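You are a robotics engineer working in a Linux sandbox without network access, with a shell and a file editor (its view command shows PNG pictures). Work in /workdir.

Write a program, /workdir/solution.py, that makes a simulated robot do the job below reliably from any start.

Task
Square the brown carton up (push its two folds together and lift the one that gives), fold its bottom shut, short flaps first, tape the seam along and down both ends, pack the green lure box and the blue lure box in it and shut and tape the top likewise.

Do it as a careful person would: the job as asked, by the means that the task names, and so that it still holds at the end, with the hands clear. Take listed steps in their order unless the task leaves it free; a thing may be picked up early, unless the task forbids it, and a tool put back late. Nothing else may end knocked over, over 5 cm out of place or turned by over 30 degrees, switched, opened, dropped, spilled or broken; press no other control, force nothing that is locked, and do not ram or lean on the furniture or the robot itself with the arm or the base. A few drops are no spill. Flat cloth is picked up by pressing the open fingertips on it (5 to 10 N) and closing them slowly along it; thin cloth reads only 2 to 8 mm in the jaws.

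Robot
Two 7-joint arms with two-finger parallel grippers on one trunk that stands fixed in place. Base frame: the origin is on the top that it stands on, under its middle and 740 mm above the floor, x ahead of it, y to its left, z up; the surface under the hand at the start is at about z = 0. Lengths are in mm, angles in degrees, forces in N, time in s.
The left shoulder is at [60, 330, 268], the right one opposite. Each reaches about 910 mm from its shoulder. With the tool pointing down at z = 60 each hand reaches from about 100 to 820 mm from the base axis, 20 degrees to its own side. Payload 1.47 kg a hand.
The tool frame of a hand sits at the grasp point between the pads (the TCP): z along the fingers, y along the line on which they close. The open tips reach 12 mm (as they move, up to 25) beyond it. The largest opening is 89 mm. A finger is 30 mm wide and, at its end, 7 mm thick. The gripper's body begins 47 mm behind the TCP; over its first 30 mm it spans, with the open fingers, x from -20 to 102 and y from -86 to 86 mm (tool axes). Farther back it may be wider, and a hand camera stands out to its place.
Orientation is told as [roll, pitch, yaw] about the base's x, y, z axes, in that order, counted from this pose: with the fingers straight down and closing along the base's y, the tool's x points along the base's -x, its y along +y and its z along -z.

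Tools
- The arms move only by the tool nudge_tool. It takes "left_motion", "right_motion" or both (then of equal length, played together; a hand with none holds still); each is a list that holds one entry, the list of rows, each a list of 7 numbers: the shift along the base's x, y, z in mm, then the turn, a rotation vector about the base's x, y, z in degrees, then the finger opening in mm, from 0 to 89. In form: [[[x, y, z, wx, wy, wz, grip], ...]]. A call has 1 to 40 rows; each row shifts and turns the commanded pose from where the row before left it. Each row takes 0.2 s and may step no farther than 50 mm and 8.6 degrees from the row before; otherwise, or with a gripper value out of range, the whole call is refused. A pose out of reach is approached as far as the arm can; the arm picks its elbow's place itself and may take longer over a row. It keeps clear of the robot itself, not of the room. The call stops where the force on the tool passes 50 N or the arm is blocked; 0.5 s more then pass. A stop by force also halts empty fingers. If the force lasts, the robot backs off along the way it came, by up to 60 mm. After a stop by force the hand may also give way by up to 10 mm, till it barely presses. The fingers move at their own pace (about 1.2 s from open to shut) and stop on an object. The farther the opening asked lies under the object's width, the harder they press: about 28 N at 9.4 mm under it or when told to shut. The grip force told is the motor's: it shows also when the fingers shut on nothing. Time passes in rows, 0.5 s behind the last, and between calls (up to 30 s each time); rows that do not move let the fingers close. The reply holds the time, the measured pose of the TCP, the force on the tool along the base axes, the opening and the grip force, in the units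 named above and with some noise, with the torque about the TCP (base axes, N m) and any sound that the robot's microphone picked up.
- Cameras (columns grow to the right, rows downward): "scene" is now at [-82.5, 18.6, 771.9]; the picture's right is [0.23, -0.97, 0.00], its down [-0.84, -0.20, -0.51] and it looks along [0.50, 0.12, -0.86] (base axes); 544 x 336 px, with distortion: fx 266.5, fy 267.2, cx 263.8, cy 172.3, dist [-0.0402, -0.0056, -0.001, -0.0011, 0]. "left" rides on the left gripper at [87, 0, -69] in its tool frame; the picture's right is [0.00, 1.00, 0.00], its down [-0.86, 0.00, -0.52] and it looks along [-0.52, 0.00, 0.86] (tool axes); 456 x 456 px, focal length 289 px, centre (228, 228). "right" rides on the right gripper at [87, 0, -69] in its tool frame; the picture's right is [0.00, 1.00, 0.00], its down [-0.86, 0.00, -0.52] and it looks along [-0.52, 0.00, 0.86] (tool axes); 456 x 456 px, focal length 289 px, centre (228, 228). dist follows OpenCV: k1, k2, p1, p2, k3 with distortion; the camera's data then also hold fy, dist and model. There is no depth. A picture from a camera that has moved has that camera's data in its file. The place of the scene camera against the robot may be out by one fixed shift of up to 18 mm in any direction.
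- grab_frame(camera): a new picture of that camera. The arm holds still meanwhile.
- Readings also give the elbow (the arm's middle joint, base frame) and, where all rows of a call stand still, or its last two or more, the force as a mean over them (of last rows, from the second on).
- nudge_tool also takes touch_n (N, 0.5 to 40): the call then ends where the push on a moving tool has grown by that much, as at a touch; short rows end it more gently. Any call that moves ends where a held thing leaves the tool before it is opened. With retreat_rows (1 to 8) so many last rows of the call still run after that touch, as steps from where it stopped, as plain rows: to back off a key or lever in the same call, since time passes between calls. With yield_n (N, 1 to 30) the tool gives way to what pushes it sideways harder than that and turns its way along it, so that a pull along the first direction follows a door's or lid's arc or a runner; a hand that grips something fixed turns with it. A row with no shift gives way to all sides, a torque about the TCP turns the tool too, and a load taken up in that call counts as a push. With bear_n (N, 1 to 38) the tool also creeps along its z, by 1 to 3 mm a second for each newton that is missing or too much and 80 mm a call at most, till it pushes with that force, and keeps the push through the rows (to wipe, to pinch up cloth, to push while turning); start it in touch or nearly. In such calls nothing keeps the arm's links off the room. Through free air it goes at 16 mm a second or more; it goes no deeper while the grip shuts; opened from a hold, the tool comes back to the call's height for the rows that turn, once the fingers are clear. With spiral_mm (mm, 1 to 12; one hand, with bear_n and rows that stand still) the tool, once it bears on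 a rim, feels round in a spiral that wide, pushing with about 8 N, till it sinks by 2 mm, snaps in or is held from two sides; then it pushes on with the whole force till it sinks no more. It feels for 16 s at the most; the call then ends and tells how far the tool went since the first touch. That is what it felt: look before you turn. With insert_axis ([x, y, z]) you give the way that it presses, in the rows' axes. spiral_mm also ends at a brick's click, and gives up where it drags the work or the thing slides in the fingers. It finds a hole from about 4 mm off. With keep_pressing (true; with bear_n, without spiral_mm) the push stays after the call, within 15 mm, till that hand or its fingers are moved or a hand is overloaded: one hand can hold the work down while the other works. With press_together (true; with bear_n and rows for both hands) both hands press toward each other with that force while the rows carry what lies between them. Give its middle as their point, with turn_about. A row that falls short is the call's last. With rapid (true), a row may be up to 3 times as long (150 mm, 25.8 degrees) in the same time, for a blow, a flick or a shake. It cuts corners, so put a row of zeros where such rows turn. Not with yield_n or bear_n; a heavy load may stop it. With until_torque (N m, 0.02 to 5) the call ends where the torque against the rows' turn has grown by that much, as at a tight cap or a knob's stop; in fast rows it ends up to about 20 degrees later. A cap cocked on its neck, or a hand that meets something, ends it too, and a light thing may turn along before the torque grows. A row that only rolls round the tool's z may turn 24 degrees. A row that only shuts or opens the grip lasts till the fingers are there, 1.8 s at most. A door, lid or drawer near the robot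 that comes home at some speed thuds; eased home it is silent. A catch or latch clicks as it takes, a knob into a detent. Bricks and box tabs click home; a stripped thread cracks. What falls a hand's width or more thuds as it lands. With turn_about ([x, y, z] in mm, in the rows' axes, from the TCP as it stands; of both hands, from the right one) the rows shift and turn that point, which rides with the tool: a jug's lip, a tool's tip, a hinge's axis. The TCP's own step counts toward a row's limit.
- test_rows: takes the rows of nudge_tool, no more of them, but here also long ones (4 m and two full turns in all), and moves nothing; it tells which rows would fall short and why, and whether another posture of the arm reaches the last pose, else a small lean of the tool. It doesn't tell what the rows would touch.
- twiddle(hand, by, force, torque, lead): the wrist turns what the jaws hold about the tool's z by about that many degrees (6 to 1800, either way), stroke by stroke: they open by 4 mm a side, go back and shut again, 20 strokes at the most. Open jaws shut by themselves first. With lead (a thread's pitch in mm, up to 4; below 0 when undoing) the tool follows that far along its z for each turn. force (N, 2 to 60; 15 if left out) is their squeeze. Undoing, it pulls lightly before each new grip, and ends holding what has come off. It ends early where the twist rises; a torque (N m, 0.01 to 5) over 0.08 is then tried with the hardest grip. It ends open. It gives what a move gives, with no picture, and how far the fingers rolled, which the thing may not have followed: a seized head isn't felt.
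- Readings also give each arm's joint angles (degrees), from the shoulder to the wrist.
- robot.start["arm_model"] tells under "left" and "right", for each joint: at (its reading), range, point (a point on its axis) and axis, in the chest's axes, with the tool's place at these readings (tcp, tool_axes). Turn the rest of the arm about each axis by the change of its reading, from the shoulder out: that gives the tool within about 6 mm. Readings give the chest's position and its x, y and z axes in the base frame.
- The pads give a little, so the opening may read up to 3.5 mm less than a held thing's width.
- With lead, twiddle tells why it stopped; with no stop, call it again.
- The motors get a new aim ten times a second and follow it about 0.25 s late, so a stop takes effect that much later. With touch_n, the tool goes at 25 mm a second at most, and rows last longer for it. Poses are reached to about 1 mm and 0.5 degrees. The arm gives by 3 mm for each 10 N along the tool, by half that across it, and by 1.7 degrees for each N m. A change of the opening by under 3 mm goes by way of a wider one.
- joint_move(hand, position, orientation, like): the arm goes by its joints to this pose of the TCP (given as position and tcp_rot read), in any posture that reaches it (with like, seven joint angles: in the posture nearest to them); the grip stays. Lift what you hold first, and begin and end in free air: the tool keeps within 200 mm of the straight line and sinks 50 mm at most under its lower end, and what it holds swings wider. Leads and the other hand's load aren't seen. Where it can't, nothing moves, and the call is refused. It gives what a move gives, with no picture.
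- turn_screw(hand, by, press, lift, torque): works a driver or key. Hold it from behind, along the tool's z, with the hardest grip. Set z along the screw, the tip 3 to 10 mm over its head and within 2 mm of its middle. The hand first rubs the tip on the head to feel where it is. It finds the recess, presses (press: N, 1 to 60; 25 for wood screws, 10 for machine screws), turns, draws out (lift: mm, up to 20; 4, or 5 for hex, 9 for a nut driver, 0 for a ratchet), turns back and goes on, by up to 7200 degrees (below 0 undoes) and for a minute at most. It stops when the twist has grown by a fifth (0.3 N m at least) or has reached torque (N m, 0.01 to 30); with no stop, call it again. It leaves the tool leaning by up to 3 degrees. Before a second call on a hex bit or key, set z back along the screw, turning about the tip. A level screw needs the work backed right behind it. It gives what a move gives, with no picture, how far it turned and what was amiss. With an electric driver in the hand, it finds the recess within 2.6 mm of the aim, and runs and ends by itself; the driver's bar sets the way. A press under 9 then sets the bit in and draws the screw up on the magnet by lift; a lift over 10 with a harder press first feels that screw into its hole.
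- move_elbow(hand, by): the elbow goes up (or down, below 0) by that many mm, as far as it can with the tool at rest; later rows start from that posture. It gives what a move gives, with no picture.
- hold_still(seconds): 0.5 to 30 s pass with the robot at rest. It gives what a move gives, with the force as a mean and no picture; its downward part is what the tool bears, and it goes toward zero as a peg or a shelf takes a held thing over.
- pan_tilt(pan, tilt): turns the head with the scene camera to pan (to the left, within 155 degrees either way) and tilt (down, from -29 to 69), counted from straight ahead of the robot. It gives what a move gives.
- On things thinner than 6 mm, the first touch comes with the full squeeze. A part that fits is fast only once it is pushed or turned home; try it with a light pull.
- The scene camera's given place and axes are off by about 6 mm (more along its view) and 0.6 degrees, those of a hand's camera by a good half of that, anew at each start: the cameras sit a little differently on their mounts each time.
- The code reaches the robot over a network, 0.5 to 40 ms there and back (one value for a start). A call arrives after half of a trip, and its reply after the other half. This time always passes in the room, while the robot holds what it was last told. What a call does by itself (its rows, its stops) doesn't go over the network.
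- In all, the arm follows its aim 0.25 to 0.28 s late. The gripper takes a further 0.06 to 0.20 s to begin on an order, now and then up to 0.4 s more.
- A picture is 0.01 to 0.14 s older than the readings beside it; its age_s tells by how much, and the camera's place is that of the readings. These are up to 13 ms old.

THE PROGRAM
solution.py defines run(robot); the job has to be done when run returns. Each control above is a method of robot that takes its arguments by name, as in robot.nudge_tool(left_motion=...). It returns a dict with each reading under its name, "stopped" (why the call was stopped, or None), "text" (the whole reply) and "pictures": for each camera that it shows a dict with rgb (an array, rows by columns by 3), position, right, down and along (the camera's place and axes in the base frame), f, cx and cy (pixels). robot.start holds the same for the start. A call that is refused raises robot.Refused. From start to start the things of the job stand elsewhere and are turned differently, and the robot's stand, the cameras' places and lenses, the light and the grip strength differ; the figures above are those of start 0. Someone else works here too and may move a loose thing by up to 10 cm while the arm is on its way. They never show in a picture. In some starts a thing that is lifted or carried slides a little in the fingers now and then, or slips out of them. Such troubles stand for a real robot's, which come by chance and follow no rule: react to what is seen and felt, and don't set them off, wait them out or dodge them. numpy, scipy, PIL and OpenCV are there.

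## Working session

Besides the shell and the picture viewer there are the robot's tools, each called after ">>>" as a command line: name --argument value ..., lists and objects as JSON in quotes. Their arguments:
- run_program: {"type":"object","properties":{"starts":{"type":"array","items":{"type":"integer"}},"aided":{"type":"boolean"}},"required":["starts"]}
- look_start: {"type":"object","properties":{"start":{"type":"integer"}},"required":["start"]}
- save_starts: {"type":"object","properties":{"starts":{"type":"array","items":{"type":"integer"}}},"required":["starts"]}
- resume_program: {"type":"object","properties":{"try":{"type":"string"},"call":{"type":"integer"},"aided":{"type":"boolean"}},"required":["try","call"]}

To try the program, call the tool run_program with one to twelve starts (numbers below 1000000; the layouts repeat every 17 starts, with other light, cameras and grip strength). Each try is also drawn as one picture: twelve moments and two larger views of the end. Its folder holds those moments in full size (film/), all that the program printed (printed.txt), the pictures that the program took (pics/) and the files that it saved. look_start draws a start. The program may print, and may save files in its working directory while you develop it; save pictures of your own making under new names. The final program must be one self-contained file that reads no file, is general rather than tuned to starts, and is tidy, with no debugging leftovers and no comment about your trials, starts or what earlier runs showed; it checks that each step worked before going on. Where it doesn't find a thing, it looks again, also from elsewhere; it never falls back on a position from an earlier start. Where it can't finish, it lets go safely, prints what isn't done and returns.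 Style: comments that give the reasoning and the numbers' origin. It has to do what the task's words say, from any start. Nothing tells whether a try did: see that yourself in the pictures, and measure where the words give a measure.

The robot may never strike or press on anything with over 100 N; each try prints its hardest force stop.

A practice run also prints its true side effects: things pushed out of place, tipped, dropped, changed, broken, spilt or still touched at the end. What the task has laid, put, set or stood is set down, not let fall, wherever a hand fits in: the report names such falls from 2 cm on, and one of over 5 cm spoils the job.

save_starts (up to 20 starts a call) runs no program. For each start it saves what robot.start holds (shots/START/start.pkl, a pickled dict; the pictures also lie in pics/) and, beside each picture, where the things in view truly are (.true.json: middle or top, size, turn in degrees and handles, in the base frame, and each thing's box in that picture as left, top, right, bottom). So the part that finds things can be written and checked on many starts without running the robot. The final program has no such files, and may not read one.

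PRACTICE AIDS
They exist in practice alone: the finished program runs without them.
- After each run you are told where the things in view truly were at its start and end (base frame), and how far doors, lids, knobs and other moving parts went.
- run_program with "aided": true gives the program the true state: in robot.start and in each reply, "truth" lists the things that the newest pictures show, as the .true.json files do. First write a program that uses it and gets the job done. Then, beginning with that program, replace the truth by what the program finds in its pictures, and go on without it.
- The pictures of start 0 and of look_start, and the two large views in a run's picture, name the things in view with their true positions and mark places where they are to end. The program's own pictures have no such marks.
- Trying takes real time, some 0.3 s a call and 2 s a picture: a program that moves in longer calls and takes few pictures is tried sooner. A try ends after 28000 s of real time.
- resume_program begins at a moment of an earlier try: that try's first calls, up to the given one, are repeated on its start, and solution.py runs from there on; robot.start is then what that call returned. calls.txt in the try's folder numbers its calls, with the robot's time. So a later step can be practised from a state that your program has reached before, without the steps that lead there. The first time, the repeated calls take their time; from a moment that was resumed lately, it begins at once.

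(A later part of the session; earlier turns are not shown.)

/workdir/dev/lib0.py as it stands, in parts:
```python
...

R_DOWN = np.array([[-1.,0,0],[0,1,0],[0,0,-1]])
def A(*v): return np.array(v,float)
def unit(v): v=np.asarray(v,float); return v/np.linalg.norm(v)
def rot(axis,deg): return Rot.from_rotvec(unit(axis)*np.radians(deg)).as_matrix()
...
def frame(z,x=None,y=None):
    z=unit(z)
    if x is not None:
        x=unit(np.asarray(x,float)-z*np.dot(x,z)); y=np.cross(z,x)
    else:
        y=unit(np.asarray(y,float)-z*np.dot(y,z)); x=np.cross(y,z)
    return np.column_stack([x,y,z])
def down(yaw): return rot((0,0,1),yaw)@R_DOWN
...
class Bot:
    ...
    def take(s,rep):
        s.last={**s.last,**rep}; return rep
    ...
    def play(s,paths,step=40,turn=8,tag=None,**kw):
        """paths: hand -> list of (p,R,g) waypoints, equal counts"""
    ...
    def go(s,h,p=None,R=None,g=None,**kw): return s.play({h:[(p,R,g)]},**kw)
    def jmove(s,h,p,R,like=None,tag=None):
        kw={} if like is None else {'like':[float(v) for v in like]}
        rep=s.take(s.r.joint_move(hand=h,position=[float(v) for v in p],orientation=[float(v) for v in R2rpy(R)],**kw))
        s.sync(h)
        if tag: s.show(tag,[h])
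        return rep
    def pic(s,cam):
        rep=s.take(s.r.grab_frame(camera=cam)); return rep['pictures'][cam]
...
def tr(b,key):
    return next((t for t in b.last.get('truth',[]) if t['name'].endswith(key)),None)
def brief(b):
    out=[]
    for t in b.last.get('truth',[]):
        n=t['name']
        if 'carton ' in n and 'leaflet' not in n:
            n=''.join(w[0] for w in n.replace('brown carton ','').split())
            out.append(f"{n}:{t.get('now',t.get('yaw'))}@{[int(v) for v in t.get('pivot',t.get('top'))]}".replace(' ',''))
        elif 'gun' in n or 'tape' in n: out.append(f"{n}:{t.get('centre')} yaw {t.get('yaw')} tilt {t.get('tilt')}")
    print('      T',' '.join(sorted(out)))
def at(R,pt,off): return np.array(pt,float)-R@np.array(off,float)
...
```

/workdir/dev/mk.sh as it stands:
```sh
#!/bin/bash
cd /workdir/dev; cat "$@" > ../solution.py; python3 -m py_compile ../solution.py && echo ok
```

>>> run_program --starts '[6]' --aided true

```text
start 6: the program ran to its end; ended at 48 s after 34 calls; force stops 2, the hardest at 63 N; side effects: none; picture: runs/005_start6/film.png
truly, at the start (base frame, mm): green lure box middle [229.0, 78.0, 16.0], turned -177.0 degrees; brown carton inside top [194.0, -87.0, 79.0], turned -88.0 degrees; blue lure box middle [218.0, 293.0, 16.0], turned -147.0 degrees; red sock middle [437.0, 363.0, 22.0]; carton leaflet middle [576.0, -156.0, 133.0], turned -81.0 degrees; yellow wiping cloth middle [581.0, 176.0, 22.0]; blue wiping cloth middle [623.0, 319.0, 21.0]; washing basket middle [622.0, 264.0, 25.0], turned -90.0 degrees; brown carton back top flap middle [318.0, -232.0, 11.0], turned to 0.0 degrees (shut 90.0, open 0.0); brown carton front top flap middle [312.0, -82.0, 2.0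], turned to 0.0 degrees (shut 90.0, open 0.0); brown carton left top flap middle [307.0, -47.0, 8.0], turned to 0.0 degrees (shut 90.0, open 0.0); brown carton back wall middle [237.0, -235.0, 11.0], turned to 178.0 degrees (shut 90.0, open 0.0); brown carton left wall middle [229.0, -51.0, 8.0], turned to 2.0 degrees (shut 90.0, open 0.0); brown carton left bottom flap middle [152.0, -54.0, 8.0], turned to 0.0 degrees (shut 90.0, open 0.0); brown carton back bottom flap middle [156.0, -239.0, 11.0], turned to 0.0 degrees (shut 90.0, open 0.0); brown carton front bottom flap middle [149.0, -89.0, 2.0], turned to 0.0 degrees (shut 90.0, open 0.0)
truly, at the end (base frame, mm): green lure box middle [220.0, 91.0, 25.0], turned -157.0 degrees; brown carton inside top [256.0, -51.0, 79.0], turned -84.0 degrees; blue lure box middle [218.0, 293.0, 16.0], turned -147.0 degrees; brown carton left wall middle [289.0, -12.0, 8.0], turned to 2.0 degrees (shut 90.0, open 0.0); brown carton left top flap middle [366.0, -4.0, 8.0], turned to 0.1 degrees (shut 90.0, open 0.0); brown carton left bottom flap middle [212.0, -20.0, 8.0], turned to 0.1 degrees (shut 90.0, open 0.0); brown carton front top flap middle [373.0, -39.0, 2.0], turned to 0.0 degrees (shut 90.0, open 0.0); brown carton front bottom flap middle [212.0, -56.0, 2.0], turned to -0.1 degrees (shut 90.0, open 0.0); brown carton right wall middle [312.0, -232.0, 4.0], turned to 2.0 degrees (shut 90.0, open 0.0); brown carton back wall middle [308.0, -196.0, 11.0], turned to 178.0 degrees (shut 90.0, open 0.0); brown carton right bottom flap middle [235.0, -239.0, 5.0], turned to 0.1 degrees (shut 90.0, open 0.0); brown carton back bottom flap middle [227.0, -205.0, 11.0], turned to 0.4 degrees (shut 90.0, open 0.0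); brown carton right top flap middle [389.0, -223.0, 4.0], turned to 0.0 degrees (shut 90.0, open 0.0); brown carton back top flap middle [389.0, -188.0, 11.0], turned to 0.4 degrees (shut 90.0, open 0.0); carton leaflet middle [576.0, -156.0, 133.0], turned -81.0 degrees; yellow wiping cloth middle [581.0, 176.0, 22.0]
truly, parts that move: brown carton back top flap turns from 90 (shut) to 0 (open) degrees: 0 at the start, 0 to 0.4 on the way, 0.4 at the end; brown carton front top flap turns from 90 (shut) to 0 (open) degrees: 0 at the start, 0 to 0.1 on the way, 0 at the end; brown carton left top flap turns from 90 (shut) to 0 (open) degrees: 0 at the start, 0 to 0.1 on the way, 0.1 at the end; brown carton back wall turns from 90 (shut) to 0 (open) degrees: 178 at the start, 178 to 178 on the way, 178 at the end; brown carton left wall turns from 90 (shut) to 0 (open) degrees: 2 at the start, 2 to 2.1 on the way, 2 at the end; brown carton left bottom flap turns from 90 (shut) to 0 (open) degrees: 0 at the start, 0 to 0.1 on the way, 0.1 at the end; brown carton back bottom flap turns from 90 (shut) to 0 (open) degrees: 0 at the start, 0 to 0.4 on the way, 0.4 at the end; brown carton front bottom flap turns from 90 (shut) to 0 (open) degrees: 0 at the start, -0.1 to 0 on the way, -0.1 at the end
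tf:0.1@[335,-71,21] i:-86.0@[254,-64,96] lbf:0.0@[251,-41,21] ltf:0.0@[329,-36,21] lw:2.0@[295,-112,35]
[th40] t=29.9 
     right [309.5, -331.5, 115.8] [-0.2, -10.2, 93.2] F [1.5, -26.2, 5.1] M [-0.49, 0.0, -0.01] w 0.0 21.7 q [-55, -49, 48, 164, 48, 67, 41]
     ['stops so far: 1, the hardest at 63 N']
      T bbf:0.0@[260,-208,72] btf:0.0@[346,-202,72] bw:178.0@[310,-312,97] fbf:0.0@[249,-65,28] ftf:0.1@[335,-59,28] i:-86.0@[254,-47,102] lbf:0.0@[251,-30,26] ltf:0.0@[329,-24,26] lw:2.1@[295,-99,44] red tape gun:[184.0, -488.0, 29.0] yaw -12.0 tilt 0
[th60] t=31.6 stopped in row 6 (right hand): the force on the tool passed its limit at 55 N (the readings are from after the
     right [309.5, -315.1, 137.9] [-0.5, -9.1, 92.9] F [-0.3, 0.3, 0.3] M [-0.04, 0.02, -0.01] w 0.0 20.3 q [-51, -54, 46, 162, 47, 72, 46]
     ['stops so far: 2, the hardest at 63 N']
      T bbf:0.4@[265,-201,11] btf:0.4@[351,-192,11] bw:178.0@[319,-306,9] fbf:-0.1@[250,-52,2] ftf:0.0@[335,-43,2] i:-84.0@[256,-51,79] lbf:0.1@[250,-16,8] ltf:0.1@[328,-8,8] lw:2.0@[297,-87,9]
[th75] t=34.0 
     right [304.0, -247.7, 156.0] [-0.5, -9.2, 92.9] F [-1.2, 1.1, 0.4] M [-0.05, -0.01, -0.02] w 0.0 20.1 q [-41, -61, 48, 160, 51, 79, 58]
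     ['stops so far: 2, the hardest at 63 N']
      T bbf:0.4@[265,-201,11] btf:0.4@[351,-192,11] bw:178.0@[319,-306,9] fbf:-0.1@[250,-52,2] ftf:0.0@[335,-43,2] i:-84.0@[256,-51,79] lbf:0.1@[250,-16,8] ltf:0.1@[328,-8,8] lw:2.0@[297,-87,9]
[th90] t=35.6 
     right [301.3, -209.0, 160.9] [-0.5, -9.2, 92.9] F [0.5, -0.1, 0.0] M [0.01, 0.04, -0.03] w 0.0 20.1 q [-38, -64, 51, 159, 54, 81, 64]
     ['stops so far: 2, the hardest at 63 N']
      T bbf:0.4@[265,-201,11] btf:0.4@[351,-192,11] bw:178.0@[319,-306,9] fbf:-0.1@[250,-52,2] ftf:0.0@[335,-43,2] i:-84.0@[256,-51,79] lbf:0.1@[250,-16,8] ltf:0.1@[328,-8,8] lw:2.0@[297,-87,9] red tape gun:[184.0, -488.0, 29.0] yaw -12.0 tilt 0
[release] t=37.4 
     right [304.2, -269.1, 160.3] [-0.5, -9.3, 92.8] F [0.5, -0.1, -0.1] M [-0.02, -0.01, -0.01] w 0.0 20.4 q [-44, -60, 45, 161, 48, 79, 54]
     ['stops so far: 2, the hardest at 63 N']
      T bbf:0.4@[265,-201,11] btf:0.4@[351,-192,11] bw:178.0@[319,-306,9] fbf:-0.1@[250,-52,2] ftf:0.0@[335,-43,2] i:-84.0@[256,-51,79] lbf:0.1@[250,-16,8] ltf:0.1@[328,-8,8] lw:2.0@[297,-87,9]
      T bbf:0.4@[265,-201,11] btf:0.4@[351,-192,11] bw:178.0@[319,-306,9] fbf:-0.1@[250,-52,2] ftf:0.0@[335,-43,2] i:-84.0@[256,-51,79] lbf:0.1@[250,-16,8] ltf:0.1@[328,-8,8] lw:2.0@[297,-87,9]
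```

```bash
cd /workdir; head -34 runs/005_start6/printed.txt | cut -c1-220
```

```text
[above] t=3.5 
     right [242.2, -181.2, 58.0] [-0.1, 0.2, 30.1] F [-0.2, -0.6, 0.0] M [0.03, -0.01, 0.0] w 88.9 0.0 q [60, -30, -29, 174, -25, 35, -154]
[press] t=6.3 
     right [241.1, -181.5, 24.6] [0.0, 0.2, 30.0] F [-3.2, -2.5, 9.8] M [0.03, 0.02, 0.02] w 89.2 0.9 q [62, -18, -31, 175, -25, 23, -154]
[drag] t=8.5 
     right [310.1, -189.5, 24.6] [0.2, 0.2, 30.2] F [-3.5, -0.9, 6.7] M [0.12, 0.06, 0.02] w 89.2 0.8 q [66, -8, -41, 165, -14, 21, -170]
[up] t=9.8 
     right [310.1, -188.9, 171.2] [0.0, 0.0, 29.9] F [0.6, -0.8, -0.1] M [-0.02, 0.01, 0.02] w 6.2 1.6 q [59, -37, -29, 156, -20, 59, -163]
      T bbf:0.0@[260,-244,11] btf:0.0@[346,-239,11] bw:178.0@[310,-351,9] fbf:0.0@[251,-95,2] ftf:0.1@[337,-89,2] i:-86.0@[257,-94,79] lbf:0.0@[252,-60,8] ltf:0.0@[331,-55,8] lw:2.0@[296,-132,9]
[jr] t=14.2 
     right [312.7, -390.2, 121.0] [0.0, -11.4, 93.5] F [0.0, -0.1, 0.4] M [0.0, 0.03, -0.02] w 0.0 19.8 q [-84, -58, 60, 158, 55, 81, 21]
[l] t=17.1 
     left [285.0, 53.5, 171.3] [0.2, -11.6, -86.5] F [-0.8, -0.3, 0.2] M [0.02, -0.01, -0.03] w 0.1 21.4 q [119, -62, -65, 148, -56, 66, -175]
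[down] t=19.4 stopped in row 6 (left hand): the force on the tool passed its limit at 63 N (the readings are from after the 
     left [286.2, 39.4, 55.9] [0.7, -13.1, -87.1] F [-0.5, -0.5, 0.2] M [0.0, 0.0, 0.0] w 0.1 21.4 q [129, -56, -90, 151, -77, 47, -167]
     right [311.1, -387.1, 33.8] [0.2, -11.7, 93.5] F [-0.2, -0.2, -0.5] M [-0.01, 0.04, -0.02] w 0.0 20.6 q [-78, -23, 66, 164, 52, 43, 27]
     ['stops so far: 1, the hardest at 63 N']
[l in] t=21.4 
     left [286.2, 40.6, 27.2] [0.7, -13.3, -87.1] F [-0.3, -0.4, -0.3] M [0.02, -0.01, -0.02] w 0.1 20.7 q [133, -56, -98, 151, -83, 44, -164]
     ['stops so far: 1, the hardest at 63 N']
[r in] t=23.9 
     right [310.6, -362.6, 27.6] [0.1, -11.4, 93.5] F [0.2, -4.8, 1.7] M [-0.06, -0.03, -0.01] w 0.0 21.8 q [-70, -22, 65, 166, 54, 40, 31]
     ['stops so far: 1, the hardest at 63 N']
      T bbf:0.0@[260,-237,11] btf:0.0@[346,-231,11] bw:178.0@[311,-343,9] fbf:0.0@[250,-87,2] ftf:0.1@[336,-81,2] i:-86.0@[256,-87,79] lbf:0.0@[251,-52,8] ltf:0.0@[330,-46,8] lw:2.0@[296,-124,9] red tape gun:[184.0, -488
[th4] t=24.9 
     right [310.6, -359.8, 37.3] [0.1, -11.3, 93.5] F [0.4, -6.4, 0.2] M [-0.11, -0.03, 0.0] w 0.0 22.3 q [-68, -26, 62, 166, 54, 43, 32]
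     ['stops so far: 1, the hardest at 63 N']
      T bbf:0.0@[260,-234,18] btf:0.0@[346,-228,18] bw:178.0@[311,-341,19] fbf:0.0@[250,-85,5] ftf:0.1@[336,-79,5] i:-86.0@[256,-82,81] lbf:0.0@[251,-49,10] ltf:0.0@[329,-44,10] lw:2.0@[296,-121,13] red tape gun:[184.0, 
[th8] t=25.9 
     right [310.2, -358.8, 47.6] [0.1, -11.4, 93.5] F [0.2, -5.9, 0.8] M [-0.14, -0.02, 0.01] w 0.0 22.3 q [-66, -29, 60, 166, 53, 47, 33]
     ['stops so far: 1, the hardest at 63 N']
      T bbf:0.0@[260,-233,25] btf:0.0@[346,-227,25] bw:178.0@[310,-340,29] fbf:0.0@[250,-84,8] ftf:0.1@[336,-78,8] i:-86.0@[255,-80,84] lbf:0.0@[251,-48,12] ltf:0.0@[329,-43,12] lw:2.0@[295,-120,17] red tape gun:[184.0, 
[th15] t=27.1 
     right [310.6, -356.0, 65.8] [0.1, -11.3, 93.4] F [0.2, -6.9, 0.6] M [-0.14, -0.03, 0.01] w 0.0 21.6 q [-62, -35, 56, 165, 52, 53, 34]
```

View /workdir/runs/005_start6/film.png

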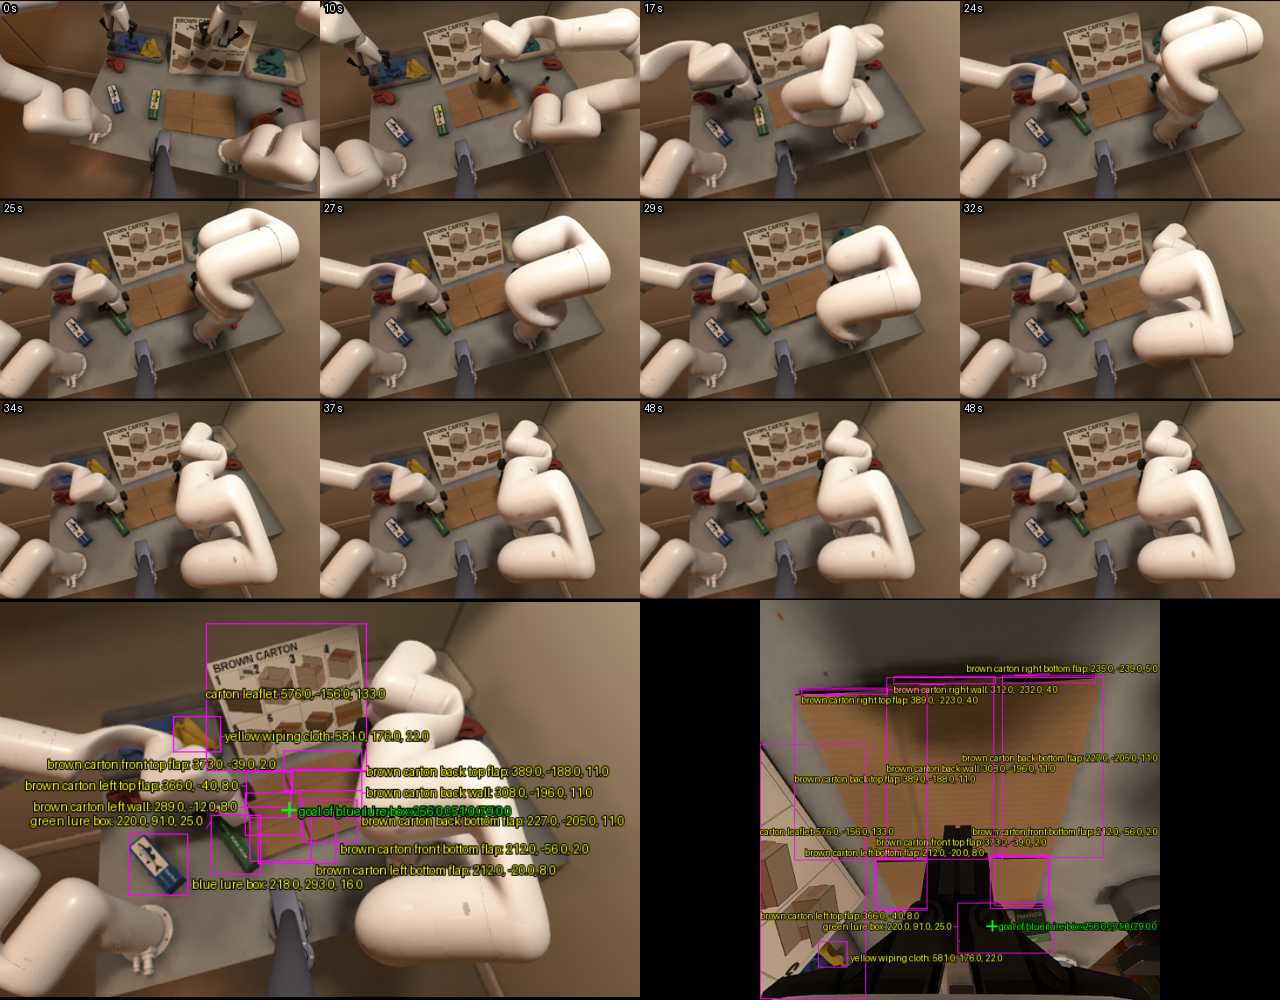

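```bash
cd /workdir/dev && cat > e3.py <<'EOF'
def flat(b):
    w=tr(b,'back wall'); pr=A(*w['pivot']); v=unit(-A(*w['axis'])); u=np.cross(Z,v); pr[2]=0
    return pr,u,v
def run(robot):
    b=Bot(robot)
    b.take(robot.pan_tilt(pan=-15,tilt=62))
    b.pic('scene')
    pr,u,v=flat(b); c=pr+u*185; yaw=np.degrees(np.arctan2(v[1],v[0]))
    b.jmove('right',c+Z*200,down(yaw+90),like=[-40,-40,50,160,50,60,50],tag='jr')
    b.go('right',c+Z*30)
    b.go('right',c+Z*10,touch_n=3,step=3)
    b.go('right',b.p['right']+A(0,0,-3),tag='press')
    b.go('right',A(290,-110,b.p['right'][2]),down(90),step=15,tag='drag')
    b.go('right',b.p['right']+A(0,0,150),g=0,tag='up')
    b.pic('right');brief(b)
    pr,u,v=flat(b); pl=pr+370*u
    RL=frame(-Z,x=u); RR=frame(-Z,x=-u)
    E=(-15,0,24.5)
    b.go('right',at(RR,pr-u*15+Z*150,E),RR,tag='r')
    b.jmove('left',at(RL,pl+u*15+Z*150,E),RL,like=[-40,-40,50,160,50,60,50],tag='jl')
    b.go('left',g=0)
    b.play({'left':[(at(RL,pl+u*15+Z*8,E),RL,0),(at(RL,pl+u*15+Z*1,E),RL,0)],'right':[(at(RR,pr-u*15+Z*8,E),RR,0),(at(RR,pr-u*15+Z*1,E),RR,0)]},step=20,tag='down')
    b.go('left',at(RL,pl+Z*1,E),step=5,tag='l in')
    b.go('right',at(RR,pr+u*10+Z*1,E),step=3,touch_n=8,tag='r in')
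    b.pic('right');brief(b)
    for k in range(5):
        b.go('right',b.p['right']+u*2,tag='push')
        b.pic('right');brief(b)
    for k in range(5):
        b.go('right',b.p['right']+Z*5,tag='lift')
        b.pic('right');brief(b)
EOF
./mk.sh lib0.py kin.py e3.py
```

```text
ok
```

>>> run_program --starts '[12]' --aided true

```text
start 12: the program crashed; ended at 1 s after 3 calls; force stops 0; side effects: none; picture: runs/006_start12/film.png
truly, at the start (base frame, mm): green lure box middle [311.0, 236.0, 16.0], turned -118.0 degrees; brown carton inside top [129.0, -136.0, 79.0], turned -67.0 degrees; blue lure box middle [183.0, 260.0, 16.0], turned 107.0 degrees; carton leaflet middle [584.0, -159.0, 133.0], turned -89.0 degrees; red sock middle [437.0, 363.0, 22.0]; teal t-shirt middle [626.0, -580.0, 39.0]; shirt basket middle [622.0, -576.0, 35.0], turned -90.0 degrees; yellow wiping cloth middle [581.0, 176.0, 22.0]; brown carton back top flap middle [297.0, -226.0, 11.0], turned to 0.0 degrees (shut 90.0, open 0.0); washing basket middle [622.0, 264.0, 25.0], turned -90.0 degrees; blue wiping cloth middle [624.0, 318.0, 21.0]; brown carton back wall middle [222.0, -259.0, 11.0], turned to 178.0 degrees (shut 90.0, open 0.0); red sock middle [420.0, -670.0, 24.0]; red tape gun middle [177.0, -525.0, 29.0], turned 1.0 degrees; brown carton left top flap middle [220.0, -58.0, 8.0], turned to 0.0 degrees (shut 90.0, open 0.0); brown carton front top flap middle [237.0, -89.0, 2.0], turned to 0.0 degrees (shut 90.0, open 0.0)
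truly, at the end (base frame, mm): green lure box middle [311.0, 236.0, 16.0], turned -118.0 degrees; brown carton inside top [129.0, -136.0, 79.0], turned -67.0 degrees; blue lure box middle [183.0, 260.0, 16.0], turned 107.0 degrees; carton leaflet middle [584.0, -159.0, 133.0], turned -89.0 degrees; red sock middle [437.0, 363.0, 22.0]; teal t-shirt middle [626.0, -580.0, 39.0]; shirt basket middle [622.0, -576.0, 35.0], turned -90.0 degrees; yellow wiping cloth middle [581.0, 176.0, 22.0]; brown carton back top flap middle [297.0, -226.0, 11.0], turned to 0.0 degrees (shut 90.0, open 0.0); washing basket middle [622.0, 264.0, 25.0], turned -90.0 degrees; blue wiping cloth middle [624.0, 318.0, 21.0]; brown carton back wall middle [222.0, -259.0, 11.0], turned to 178.0 degrees (shut 90.0, open 0.0); red sock middle [420.0, -670.0, 24.0]; red tape gun middle [177.0, -525.0, 29.0], turned 1.0 degrees; brown carton left top flap middle [220.0, -58.0, 8.0], turned to 0.0 degrees (shut 90.0, open 0.0); brown carton front top flap middle [237.0, -89.0, 2.0], turned to 0.0 degrees (shut 90.0, open 0.0)
truly, parts that move: brown carton back top flap turns from 90 (shut) to 0 (open) degrees: 0 at the start, 0 to 0 on the way, 0 at the end; brown carton back wall turns from 90 (shut) to 0 (open) degrees: 178 at the start, 178 to 178 on the way, 178 at the end; brown carton left top flap turns from 90 (shut) to 0 (open) degrees: 0 at the start, 0 to 0 on the way, 0 at the end; brown carton front top flap turns from 90 (shut) to 0 (open) degrees: 0 at the start, 0 to 0 on the way, 0 at the end
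Traceback (most recent call last):
  File "solution.py", line 131, in run
    b.jmove('right',c+Z*200,down(yaw+90),like=[-40,-40,50,160,50,60,50],tag='jr')
    ~~~~~~~^^^^^^^^^^^^^^^^^^^^^^^^^^^^^^^^^^^^^^^^^^^^^^^^^^^^^^^^^^^^^^^^^^^^^^
  File "solution.py", line 66, in jmove
    rep=s.take(s.r.joint_move(hand=h,position=[float(v) for v in p],orientation=[float(v) for v in R2rpy(R)],**kw))
               ~~~~~~~~~~~~~~^^^^^^^^^^^^^^^^^^^^^^^^^^^^^^^^^^^^^^^^^^^^^^^^^^^^^^^^^^^^^^^^^^^^^^^^^^^^^^^^^^^^^
Refused: it found no way there; nothing moved
```

```bash
cd /workdir/dev && python3 - <<'EOF'
s=open('e3.py').read()
s=s.replace("b.jmove('right',c+Z*200,down(yaw+90),like=[-40,-40,50,160,50,60,50],tag='jr')","b.go('right',(400,-200,250),down(0));b.go('right',c+Z*100,down(yaw),tag='above')")
s=s.replace("b.p['right'][2]),down(90)","b.p['right'][2]),down(0)")
s=s.replace("b.go('right',at(RR,pr-u*15+Z*150,E),RR,tag='r')","b.jmove('right',at(RR,pr-u*15+Z*150,E),RR,like=[-40,-40,50,160,50,60,50],tag='jr')")
s=s.replace("b.jmove('left',at(RL,pl+u*15+Z*150,E),RL,like=[-40,-40,50,160,50,60,50],tag='jl')","b.go('left',at(RL,pl+u*15+Z*150,E),RL,tag='jl')")
open('e3.py','w').write(s)
EOF
./mk.sh lib0.py kin.py e3.py
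```

```text
ok
```

>>> run_program --starts '[12]' --aided true

```text
start 12: the program ran to its end; ended at 35 s after 37 calls; force stops 0; side effects: order carton is still touched; order carton right is still touched; order carton left is still touched; order carton back bottom is still touched; picture: runs/007_start12/film.png
truly, at the start (base frame, mm): green lure box middle [311.0, 236.0, 16.0], turned -118.0 degrees; brown carton inside top [129.0, -136.0, 79.0], turned -67.0 degrees; blue lure box middle [183.0, 260.0, 16.0], turned 107.0 degrees; carton leaflet middle [584.0, -159.0, 133.0], turned -89.0 degrees; red sock middle [437.0, 363.0, 22.0]; teal t-shirt middle [626.0, -580.0, 39.0]; shirt basket middle [622.0, -576.0, 35.0], turned -90.0 degrees; yellow wiping cloth middle [581.0, 176.0, 22.0]; brown carton back top flap middle [297.0, -226.0, 11.0], turned to 0.0 degrees (shut 90.0, open 0.0); washing basket middle [622.0, 264.0, 25.0], turned -90.0 degrees; blue wiping cloth middle [624.0, 318.0, 21.0]; brown carton back wall middle [222.0, -259.0, 11.0], turned to 178.0 degrees (shut 90.0, open 0.0); red sock middle [420.0, -670.0, 24.0]; red tape gun middle [177.0, -525.0, 29.0], turned 1.0 degrees; brown carton left top flap middle [220.0, -58.0, 8.0], turned to 0.0 degrees (shut 90.0, open 0.0); brown carton front top flap middle [237.0, -89.0, 2.0], turned to 0.0 degrees (shut 90.0, open 0.0)
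truly, at the end (base frame, mm): green lure box middle [311.0, 236.0, 16.0], turned -118.0 degrees; brown carton inside top [124.0, -124.0, 86.0], turned -66.0 degrees; blue lure box middle [183.0, 260.0, 16.0], turned 107.0 degrees; brown carton left wall middle [146.0, -81.0, 13.0], turned to 2.0 degrees (shut 90.0, open 0.0); brown carton right wall middle [234.0, -283.0, 25.0], turned to 2.0 degrees (shut 90.0, open 0.0); brown carton left bottom flap middle [75.0, -112.0, 13.0], turned to 0.0 degrees (shut 90.0, open 0.0); brown carton left top flap middle [217.0, -50.0, 13.0], turned to 0.0 degrees (shut 90.0, open 0.0); brown carton right bottom flap middle [163.0, -314.0, 25.0], turned to -0.0 degrees (shut 90.0, open 0.0); brown carton right top flap middle [305.0, -252.0, 25.0], turned to -0.0 degrees (shut 90.0, open 0.0); brown carton back wall middle [220.0, -250.0, 29.0], turned to 178.0 degrees (shut 90.0, open 0.0); brown carton front bottom flap middle [86.0, -146.0, 9.0], turned to 0.0 degrees (shut 90.0, open 0.0); brown carton front top flap middle [235.0, -81.0, 9.0], turned to 0.0 degrees (shut 90.0, open 0.0); brown carton back bottom flap middle [146.0, -283.0, 29.0], turned to 0.0 degrees (shut 90.0, open 0.0); brown carton back top flap middle [295.0, -218.0, 29.0], turned to 0.0 degrees (shut 90.0, open 0.0); red tape gun middle [177.0, -525.0, 29.0], turned 1.0 degrees; red sock middle [420.0, -670.0, 24.0]
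truly, parts that move: brown carton back top flap turns from 90 (shut) to 0 (open) degrees: 0 at the start, 0 to 0 on the way, 0 at the end; brown carton back wall turns from 90 (shut) to 0 (open) degrees: 178 at the start, 178 to 178 on the way, 178 at the end; brown carton left top flap turns from 90 (shut) to 0 (open) degrees: 0 at the start, 0 to 0 on the way, 0 at the end; brown carton front top flap turns from 90 (shut) to 0 (open) degrees: 0 at the start, 0 to 0 on the way, 0 at the end; brown carton back bottom flap turns from 90 (shut) to 0 (open) degrees: 0 at the start, 0 to 0 on the way, 0 at the end; brown carton left wall turns from 90 (shut) to 0 (open) degrees: 2 at the start, 2 to 2 on the way, 2 at the end; brown carton front bottom flap turns from 90 (shut) to 0 (open) degrees: 0 at the start, 0 to 0 on the way, 0 at the end; brown carton left bottom flap turns from 90 (shut) to 0 (open) degrees: 0 at the start, 0 to 0 on the way, 0 at the end
9] lw:2.0@[177,-151,10] rbf:-0.0@[199,-300,5] red tape gun:[177.0, -525.0, 29.0] yaw 1.0 tilt 0 rtf:-0.0@[271,-268,5] rw:2.0@[205,-215,4]
[lift] t=32.0 
     right [271.1, -365.1, 32.0] [-0.3, 1.3, 113.2] F [7.6, -16.4, 0.2] M [-0.33, -0.15, -0.01] w 0.0 21.4 q [-24, -27, 26, 180, 25, 26, 43]
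      T bbf:0.0@[182,-268,15] btf:0.0@[261,-234,15] bw:178.0@[265,-352,15] fbf:0.0@[121,-131,4] ftf:0.0@[200,-97,4] i:-66.0@[126,-128,80] lbf:0.0@[111,-97,10] ltf:0.0@[183,-66,10] lw:2.0@[177,-150,12] rbf:-0.0@[199,-299,9] red tape gun:[177.0, -525.0, 29.0] yaw 1.0 tilt 0 rtf:-0.0@[271,-267,9] rw:2.0@[205,-215,7]
[lift] t=32.8 
     right [270.5, -365.0, 36.4] [-0.3, 1.2, 113.2] F [5.9, -14.4, 0.3] M [-0.29, -0.07, -0.01] w 0.0 21.6 q [-24, -29, 26, 180, 25, 28, 43]
      T bbf:0.0@[181,-268,19] btf:0.0@[260,-234,19] bw:178.0@[265,-352,20] fbf:0.0@[121,-131,5] ftf:0.0@[200,-97,5] i:-66.0@[126,-127,82] lbf:0.0@[111,-97,10] ltf:0.0@[183,-66,10] lw:2.0@[177,-150,14] rbf:-0.0@[199,-299,13] red tape gun:[177.0, -525.0, 29.0] yaw 1.0 tilt 0 rtf:-0.0@[271,-267,13] rw:2.0@[205,-215,10]
[lift] t=33.5 
     right [270.3, -364.9, 41.4] [-0.3, 1.1, 113.2] F [5.4, -11.9, -0.2] M [-0.3, -0.13, 0.01] w 0.0 20.6 q [-24, -31, 26, 180, 24, 30, 43]
      T bbf:0.0@[181,-268,22] btf:0.0@[260,-233,22] bw:178.0@[265,-352,25] fbf:0.0@[121,-131,6] ftf:0.0@[200,-97,6] i:-66.0@[125,-126,83] lbf:0.0@[111,-97,11] ltf:0.0@[183,-66,11] lw:2.0@[177,-150,16] rbf:-0.0@[199,-299,17] red tape gun:[177.0, -525.0, 29.0] yaw 1.0 tilt 0 rtf:-0.0@[271,-267,17] rw:2.0@[205,-214,13]
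[lift] t=34.3 
     right [269.8, -364.6, 46.6] [-0.3, 1.2, 113.2] F [6.6, -14.8, 0.3] M [-0.24, -0.1, 0.01] w 0.0 20.8 q [-24, -33, 25, 180, 24, 32, 43]
      T bbf:0.0@[181,-268,26] btf:0.0@[260,-233,26] bw:178.0@[264,-351,30] fbf:0.0@[121,-131,8] ftf:0.0@[200,-97,8] i:-66.0@[125,-125,85] lbf:0.0@[111,-97,12] ltf:0.0@[182,-66,12] lw:2.0@[176,-150,18] rbf:-0.0@[198,-299,21] red tape gun:[177.0, -525.0, 29.0] yaw 1.0 tilt 0 rtf:-0.0@[270,-267,21] rw:2.0@[205,-214,16]
[lift] t=35.0 
     right [270.0, -364.5, 51.4] [-0.2, 1.1, 113.2] F [5.4, -13.1, 0.0] M [-0.28, -0.09, 0.0] w 0.0 20.2 q [-24, -35, 25, 179, 24, 34, 43]
      T bbf:0.0@[181,-267,29] btf:0.0@[260,-233,29] bw:178.0@[264,-351,35] fbf:0.0@[121,-131,9] ftf:0.0@[200,-97,9] i:-66.0@[124,-124,86] lbf:0.0@[110,-97,13] ltf:0.0@[182,-66,13] lw:2.0@[176,-150,20] rbf:-0.0@[198,-298,25] red tape gun:[177.0, -525.0, 29.0] yaw 1.0 tilt 0 rtf:-0.0@[270,-267,25] rw:2.0@[204,-214,19]
```

```bash
cd /workdir; cat > dev/pr <<'EOF'
#!/bin/bash
# print latest run's printed.txt
d=$(ls -d /workdir/runs/* | sort | tail -${N:-1} | head -1); echo $d; cut -c1-${W:-230} $d/printed.txt
EOF
chmod +x dev/pr; dev/pr | head -40
```

```text
/workdir/runs/007_start12
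[above] t=5.8 
     right [192.7, -191.3, 100.1] [-0.2, -0.1, 23.4] F [-0.6, 0.8, 0.0] M [0.05, 0.0, -0.01] w 89.2 0.0 q [-114, 58, 153, 178, -26, 59, -138]
[press] t=9.2 
     right [192.1, -190.9, 81.5] [-0.1, 0.0, 23.3] F [0.0, -0.4, -0.1] M [-0.01, -0.01, 0.03] w 89.2 0.0 q [-120, 52, 158, 181, -21, 51, -142]
[drag] t=11.6 
     right [290.5, -111.0, 81.0] [-0.2, 0.0, 0.1] F [0.6, 1.1, -0.2] M [0.0, 0.01, -0.01] w 89.2 0.0 q [-99, 16, 140, 158, -18, 36, -123]
[up] t=12.9 
     right [290.6, -111.0, 229.4] [0.2, -0.1, 0.0] F [0.6, 0.0, 0.1] M [0.03, 0.0, -0.02] w 0.0 6.5 q [-103, 34, 151, 144, -16, 67, -121]
      T bbf:0.0@[183,-276,11] btf:0.0@[262,-242,11] bw:178.0@[266,-360,9] fbf:0.0@[123,-138,2] ftf:0.0@[202,-104,2] i:-67.0@[129,-136,79] lbf:0.0@[113,-104,8] ltf:0.0@[185,-73,8] lw:2.0@[179,-158,9]
[jr] t=16.6 
     right [278.3, -387.6, 174.8] [-0.2, -0.3, 113.5] F [-0.4, -0.1, -0.1] M [-0.02, 0.02, -0.02] w 0.0 21.7 q [-45, -56, 28, 164, 25, 71, 28]
[jl] t=19.2 
     left [107.7, 7.0, 175.0] [0.2, 0.2, -66.7] F [0.1, -1.2, -0.4] M [0.0, 0.02, -0.03] w 88.8 0.1 q [120, -30, -37, 148, -21, 58, -147]
[down] t=24.0 
     left [107.3, 7.0, 25.2] [0.0, 0.3, -66.6] F [0.7, -0.7, 0.6] M [0.01, -0.03, 0.01] w 0.0 21.1 q [132, 0, -50, 158, 0, 22, -164]
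     right [278.2, -386.8, 25.8] [0.1, 0.0, 113.4] F [-0.2, -0.2, 0.2] M [-0.01, -0.02, 0.0] w 0.0 21.8 q [-38, -22, 35, 176, 31, 24, 32]
[l in] t=25.1 
     left [112.5, -7.3, 25.1] [0.0, 0.3, -66.6] F [-0.5, -0.3, -0.5] M [0.01, 0.03, -0.01] w 0.0 20.9 q [131, 3, -49, 155, 6, 23, -170]
[r in] t=27.5 stopped in row 9 (right hand): the force on the tool changed by as much as was asked; the commanded pose now l
     right [271.3, -370.8, 25.7] [0.1, 0.5, 113.3] F [0.2, -1.1, -0.7] M [0.01, -0.02, 0.0] w 0.0 20.4 q [-28, -24, 28, 179, 26, 24, 40]
      T bbf:0.0@[182,-273,11] btf:0.0@[261,-239,11] bw:178.0@[265,-357,9] fbf:0.0@[123,-136,2] ftf:0.0@[202,-102,2] i:-67.0@[128,-133,79] lbf:0.0@[112,-102,8] ltf:0.0@[184,-71,8] lw:2.0@[178,-155,9] rbf:-0.0@[200,-304,4] red tape 
[push] t=28.3 
     right [271.0, -370.4, 25.4] [0.0, 0.6, 113.2] F [2.1, -3.9, 1.0] M [-0.07, -0.05, -0.02] w 0.0 20.6 q [-28, -24, 28, 179, 26, 24, 40]
      T bbf:0.0@[182,-273,11] btf:0.0@[261,-239,11] bw:178.0@[265,-357,9] fbf:0.0@[123,-135,2] ftf:0.0@[202,-101,2] i:-67.0@[128,-133,79] lbf:0.0@[112,-102,8] ltf:0.0@[184,-70,8] lw:2.0@[178,-155,9] rbf:-0.0@[199,-304,4] red tape 
[push] t=29.0 
     right [270.4, -369.4, 25.3] [-0.1, 0.8, 113.2] F [3.1, -6.6, 1.3] M [-0.14, -0.09, -0.01] w 0.0 20.8 q [-27, -24, 28, 179, 27, 24, 40]
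      T bbf:0.0@[182,-272,11] btf:0.0@[261,-238,11] bw:178.0@[265,-356,9] fbf:0.0@[122,-134,2] ftf:0.0@[201,-100,2] i:-67.0@[128,-132,79] lbf:0.0@[112,-101,8] ltf:0.0@[184,-69,8] lw:2.0@[178,-154,9] rbf:-0.0@[199,-303,4] red tape 
[push] t=29.8 
     right [271.0, -368.0, 25.6] [-0.1, 0.9, 113.2] F [4.7, -9.8, 0.2] M [-0.2, -0.05, 0.01] w 0.0 21.1 q [-27, -24, 28, 179, 27, 24, 40]
      T bbf:0.0@[182,-271,11] btf:0.0@[261,-236,11] bw:178.0@[265,-355,9] fbf:0.0@[122,-133,2] ftf:0.0@[201,-99,2] i:-67.0@[128,-131,79] lbf:0.0@[112,-100,8] ltf:0.0@[184,-68,8] lw:2.0@[177,-153,9] rbf:-0.0@[199,-301,4] red tape g
[push] t=30.5 
     right [271.2, -366.8, 26.2] [-0.2, 1.1, 113.2] F [5.1, -12.8, -0.3] M [-0.24, -0.07, 0.0] w 0.0 20.9 q [-25, -24, 26, 180, 25, 23, 42]
      T bbf:0.0@[182,-270,11] btf:0.0@[261,-235,11] bw:178.0@[266,-353,9] fbf:0.0@[122,-133,2] ftf:0.0@[201,-98,2] i:-66.0@[127,-130,79] lbf:0.0@[111,-99,8] ltf:0.0@[183,-67,8] lw:2.0@[177,-152,9] rbf:-0.0@[200,-301,5] red tape gu
[push] t=31.3 
     right [270.8, -365.8, 27.0] [-0.3, 1.2, 113.2] F [5.9, -15.9, -0.5] M [-0.24, -0.15, 0.03] w 0.0 21.4 q [-25, -25, 26, 180, 25, 24, 42]
      T bbf:0.0@[181,-269,12] btf:0.0@[261,-234,12] bw:178.0@[265,-352,10] fbf:0.0@[121,-132,2] ftf:0.0@[201,-97,2] i:-66.0@[127,-129,79] lbf:0.0@[111,-98,9] ltf:0.0@[183,-66,9] lw:2.0@[177,-151,10] rbf:-0.0@[199,-300,5] red tape 
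[lift] t=32.0 
     right [271.1, -365.1, 32.0] [-0.3, 1.3, 113.2] F [7.6, -16.4, 0.2] M [-0.33, -0.15, -0.01] w 0.0 21.4 q [-24, -27, 26, 180, 25, 26, 43]
      T bbf:0.0@[182,-268,15] btf:0.0@[261,-234,15] bw:178.0@[265,-352,15] fbf:0.0@[121,-131,4] ftf:0.0@[200,-97,4] i:-66.0@[126,-128,80] lbf:0.0@[111,-97,10] ltf:0.0@[183,-66,10] lw:2.0@[177,-150,12] rbf:-0.0@[199,-299,9] red tap
```

```bash
cd /workdir/dev && sed -n 12,24p ../runs/007_start12/calls.txt; python3 - <<'EOF'
s=open('lib0.py').read()
s=s.replace("R_DOWN = np","_log=open('log.txt','w')\ndef print(*a):\n    _log.write(' '.join(str(v) for v in a)+'\\n'); _log.flush()\nR_DOWN = np",1)
s=s.replace("def brief(b):","def brief(b,only=None):").replace("print('      T',' '.join(sorted(out)))","print('      T',' '.join(sorted(o for o in out if only is None or o.split(':')[0] in only.split())))")
open('lib0.py','w').write(s)
EOF
sed -i 's#\$d/printed.txt#$d/log.txt $d/printed.txt#' pr
cat > e4.py <<'EOF'
def run(robot):
    b=Bot(robot)
    u=rot(Z,23)@Y
    for k in range(9):
        b.go('right',b.p['right']+u*3,tag='push')
        b.pic('right');brief(b,'bw lw rw')
    for k in range(4):
        b.go('right',b.p['right']+Z*4,tag='lift')
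        b.pic('right');brief(b,'bw lw rw')
EOF
./mk.sh lib0.py kin.py e4.py
```

```text
12 19.2 s nudge_tool
13 21.4 s nudge_tool
14 24.0 s nudge_tool
15 25.1 s nudge_tool
16 27.5 s nudge_tool
17 27.5 s grab_frame
18 28.3 s nudge_tool
19 28.3 s grab_frame
20 29.0 s nudge_tool
21 29.0 s grab_frame
22 29.8 s nudge_tool
23 29.8 s grab_frame
24 30.5 s nudge_tool
ok
```

>>> resume_program --try "007_start12" --call 17 --aided true

```text
start 12: the program ran to its end; ended at 37 s after 26 calls; force stops 0; side effects: order carton is still touched; order carton right is still touched; order carton back is still touched; order carton left is still touched; picture: runs/008_start12/film.png
truly, at the start (base frame, mm): green lure box middle [311.0, 236.0, 16.0], turned -118.0 degrees; brown carton inside top [129.0, -136.0, 79.0], turned -67.0 degrees; blue lure box middle [183.0, 260.0, 16.0], turned 107.0 degrees; carton leaflet middle [584.0, -159.0, 133.0], turned -89.0 degrees; red sock middle [437.0, 363.0, 22.0]; teal t-shirt middle [626.0, -580.0, 39.0]; shirt basket middle [622.0, -576.0, 35.0], turned -90.0 degrees; yellow wiping cloth middle [581.0, 176.0, 22.0]; brown carton back top flap middle [297.0, -226.0, 11.0], turned to 0.0 degrees (shut 90.0, open 0.0); washing basket middle [622.0, 264.0, 25.0], turned -90.0 degrees; blue wiping cloth middle [624.0, 318.0, 21.0]; brown carton back wall middle [222.0, -259.0, 11.0], turned to 178.0 degrees (shut 90.0, open 0.0); red sock middle [420.0, -670.0, 24.0]; red tape gun middle [177.0, -525.0, 29.0], turned 1.0 degrees; brown carton left top flap middle [220.0, -58.0, 8.0], turned to 0.0 degrees (shut 90.0, open 0.0); brown carton front top flap middle [237.0, -89.0, 2.0], turned to 0.0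 degrees (shut 90.0, open 0.0)
truly, at the end (base frame, mm): green lure box middle [311.0, 236.0, 16.0], turned -118.0 degrees; brown carton inside top [126.0, -126.0, 79.0], turned -66.0 degrees; blue lure box middle [183.0, 260.0, 16.0], turned 107.0 degrees; brown carton left wall middle [145.0, -78.0, 18.0], turned to 9.2 degrees (shut 90.0, open 0.0); brown carton right wall middle [236.0, -280.0, 14.0], turned to 9.2 degrees (shut 90.0, open 0.0); brown carton left bottom flap middle [75.0, -110.0, 18.0], turned to 0.0 degrees (shut 90.0, open 0.0); brown carton left top flap middle [216.0, -46.0, 18.0], turned to 0.0 degrees (shut 90.0, open 0.0); brown carton right bottom flap middle [165.0, -311.0, 14.0], turned to -0.0 degrees (shut 90.0, open 0.0); brown carton right top flap middle [306.0, -248.0, 14.0], turned to -0.0 degrees (shut 90.0, open 0.0); brown carton back wall middle [221.0, -246.0, 30.0], turned to 170.8 degrees (shut 90.0, open 0.0); brown carton back bottom flap middle [146.0, -280.0, 30.0], turned to 0.0 degrees (shut 90.0, open 0.0); brown carton front bottom flap middle [86.0, -144.0, 2.0], turned to 0.0 degrees (shut 90.0, open 0.0); brown carton back top flap middle [295.0, -213.0, 30.0], turned to 0.0 degrees (shut 90.0, open 0.0); brown carton front top flap middle [235.0, -78.0, 2.0], turned to 0.0 degrees (shut 90.0, open 0.0); red tape gun middle [177.0, -525.0, 29.0], turned 1.0 degrees; red sock middle [420.0, -670.0, 24.0]
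truly, parts that move: brown carton back top flap turns from 90 (shut) to 0 (open) degrees: 0 at the start, 0 to 0 on the way, 0 at the end; brown carton back wall turns from 90 (shut) to 0 (open) degrees: 178 at the start, 170.8 to 178 on the way, 170.8 at the end; brown carton left top flap turns from 90 (shut) to 0 (open) degrees: 0 at the start, 0 to 0 on the way, 0 at the end; brown carton front top flap turns from 90 (shut) to 0 (open) degrees: 0 at the start, 0 to 0 on the way, 0 at the end; brown carton back bottom flap turns from 90 (shut) to 0 (open) degrees: 0 at the start, 0 to 0 on the way, 0 at the end; brown carton left wall turns from 90 (shut) to 0 (open) degrees: 2 at the start, 2 to 9.2 on the way, 9.2 at the end; brown carton front bottom flap turns from 90 (shut) to 0 (open) degrees: 0 at the start, 0 to 0 on the way, 0 at the end; brown carton left bottom flap turns from 90 (shut) to 0 (open) degrees: 0 at the start, 0 to 0 on the way, 0 at the end
```

```bash
cd /workdir; dev/pr
```

```text
/workdir/runs/008_start12
[push] t=28.2 
     right [270.8, -369.7, 25.5] [0.1, 0.8, 113.3] F [2.0, -3.7, 1.2] M [-0.09, -0.04, 0.0] w 0.3 21.0 q [-28, -24, 29, 179, 27, 24, 40]
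      T bw:178.0@[266,-356,9] lw:2.0@[178,-154,9] rw:2.0@[206,-218,4]
[push] t=28.9 
     right [270.7, -367.9, 26.0] [-0.1, 0.8, 113.5] F [4.2, -9.1, 0.5] M [-0.17, -0.04, 0.01] w 0.3 20.9 q [-27, -24, 29, 179, 27, 24, 40]
      T bw:178.0@[266,-354,9] lw:2.0@[177,-153,9] rw:2.0@[206,-217,4]
[push] t=29.7 
     right [271.3, -365.8, 27.0] [-0.3, 1.1, 113.6] F [5.9, -13.8, 0.1] M [-0.25, -0.11, -0.01] w 0.3 21.1 q [-24, -24, 26, 180, 24, 23, 42]
      T bw:178.0@[266,-352,10] lw:2.0@[177,-151,10] rw:2.0@[206,-215,4]
[push] t=30.4 
     right [271.3, -364.4, 27.2] [-0.4, 1.3, 113.5] F [9.0, -17.7, -1.0] M [-0.36, -0.1, 0.01] w 0.3 21.2 q [-24, -25, 26, 180, 25, 23, 43]
      T bw:177.5@[266,-351,10] lw:2.5@[177,-150,11] rw:2.5@[206,-214,4]
[push] t=31.2 
     right [271.7, -362.6, 28.5] [-0.6, 1.6, 113.5] F [11.1, -21.9, 0.9] M [-0.37, -0.15, 0.02] w 0.3 21.4 q [-23, -26, 26, 180, 25, 24, 43]
      T bw:177.0@[267,-349,12] lw:3.0@[177,-148,12] rw:3.0@[206,-212,4]
[push] t=31.9 
     right [271.6, -361.7, 28.3] [-0.6, 1.7, 113.5] F [11.5, -25.2, 0.9] M [-0.47, -0.2, 0.0] w 0.3 21.0 q [-23, -26, 26, 180, 25, 24, 44]
      T bw:177.1@[267,-348,11] lw:2.9@[177,-148,12] rw:2.9@[206,-212,4]
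[push] t=32.7 
     right [271.4, -361.7, 28.2] [-0.6, 1.7, 113.5] F [11.1, -24.3, 1.1] M [-0.49, -0.14, 0.0] w 0.3 20.9 q [-23, -26, 26, 180, 25, 24, 43]
      T bw:177.1@[267,-348,11] lw:2.9@[177,-147,11] rw:2.9@[206,-211,4]
[push] t=33.5 
     right [271.2, -361.7, 28.3] [-0.6, 1.6, 113.3] F [10.5, -22.8, -0.4] M [-0.4, -0.24, 0.05] w 0.3 20.8 q [-23, -26, 26, 180, 25, 24, 44]
     ["right hand out of reach, approached as far as the arm can: row 1 (row 1: the arm would meet the robot's body; short by 3.0 mm and 0.0 degrees)"]
      T bw:177.1@[267,-348,11] lw:2.9@[177,-147,12] rw:2.9@[205,-211,4]
[push] t=34.2 
     right [271.2, -361.7, 28.4] [-0.6, 1.6, 113.3] F [10.3, -23.0, -0.5] M [-0.39, -0.22, 0.04] w 0.3 20.9 q [-23, -26, 26, 180, 25, 24, 44]
     ["right hand out of reach, approached as far as the arm can: row 1 (row 1: the arm would meet the robot's body; short by 3.0 mm and 0.0 degrees)"]
      T bw:177.1@[267,-348,11] lw:2.9@[177,-147,12] rw:2.9@[205,-211,4]
[lift] t=35.0 
     right [271.2, -361.7, 32.2] [-0.5, 1.7, 113.3] F [9.9, -22.5, 0.9] M [-0.48, -0.18, 0.01] w 0.3 20.3 q [-23, -28, 26, 180, 25, 26, 44]
      T bw:175.5@[267,-348,16] lw:4.5@[177,-147,16] rw:4.5@[205,-211,4]
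[lift] t=35.7 
     right [270.8, -361.3, 36.4] [-0.5, 1.7, 113.4] F [9.0, -21.5, 2.0] M [-0.41, -0.18, -0.01] w 0.3 21.4 q [-23, -29, 26, 180, 25, 27, 44]
      T bw:174.0@[266,-348,20] lw:6.0@[176,-147,20] rw:6.0@[205,-212,4]
[lift] t=36.5 
     right [270.6, -361.0, 40.6] [-0.4, 1.5, 113.4] F [8.8, -19.8, 2.2] M [-0.39, -0.15, 0.07] w 0.3 20.7 q [-22, -31, 24, 180, 23, 29, 45]
      T bw:172.3@[266,-347,24] lw:7.7@[176,-146,24] rw:7.7@[205,-212,4]
[lift] t=37.2 
     right [270.4, -360.4, 44.5] [-0.4, 1.5, 113.4] F [8.4, -19.6, 1.4] M [-0.41, -0.13, 0.0] w 0.3 21.3 q [-22, -33, 24, 180, 23, 31, 45]
      T bw:170.8@[266,-347,28] lw:9.2@[176,-146,28] rw:9.2@[205,-212,4]
```

```bash
cd /workdir/dev && cat > e4.py <<'EOF'
def run(robot):
    b=Bot(robot)
    u=rot(Z,24)@Y
    p0=b.p['right'].copy()
    def arc(th):
        t=np.radians(th); return -u*(150*np.cos(t)+4*np.sin(t))+Z*150*np.sin(t)
    b.go('right',p0+u*3,tag='push')
    def to(a,c,tag):
        b.play({'right':[(p0+u*3+arc(t)-arc(9.2),None,None) for t in np.linspace(a,c,int(abs(c-a)/4)+2)[1:]]},tag=tag)
        b.pic('right');brief(b,'bw lw rw')
    to(9.2,20,'20');to(20,40,'40');to(40,60,'60');to(60,80,'80');to(80,90,'90')
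    for k in range(4):
        b.go('right',b.p['right']-u*30,step=10,tag='back')
        b.pic('right');brief(b,'bw lw rw')
    b.take(robot.hold_still(seconds=20))
    b.pic('right');brief(b,'bw lw rw');b.pic('scene')
EOF
./mk.sh lib0.py kin.py e4.py
```

```text
ok
```

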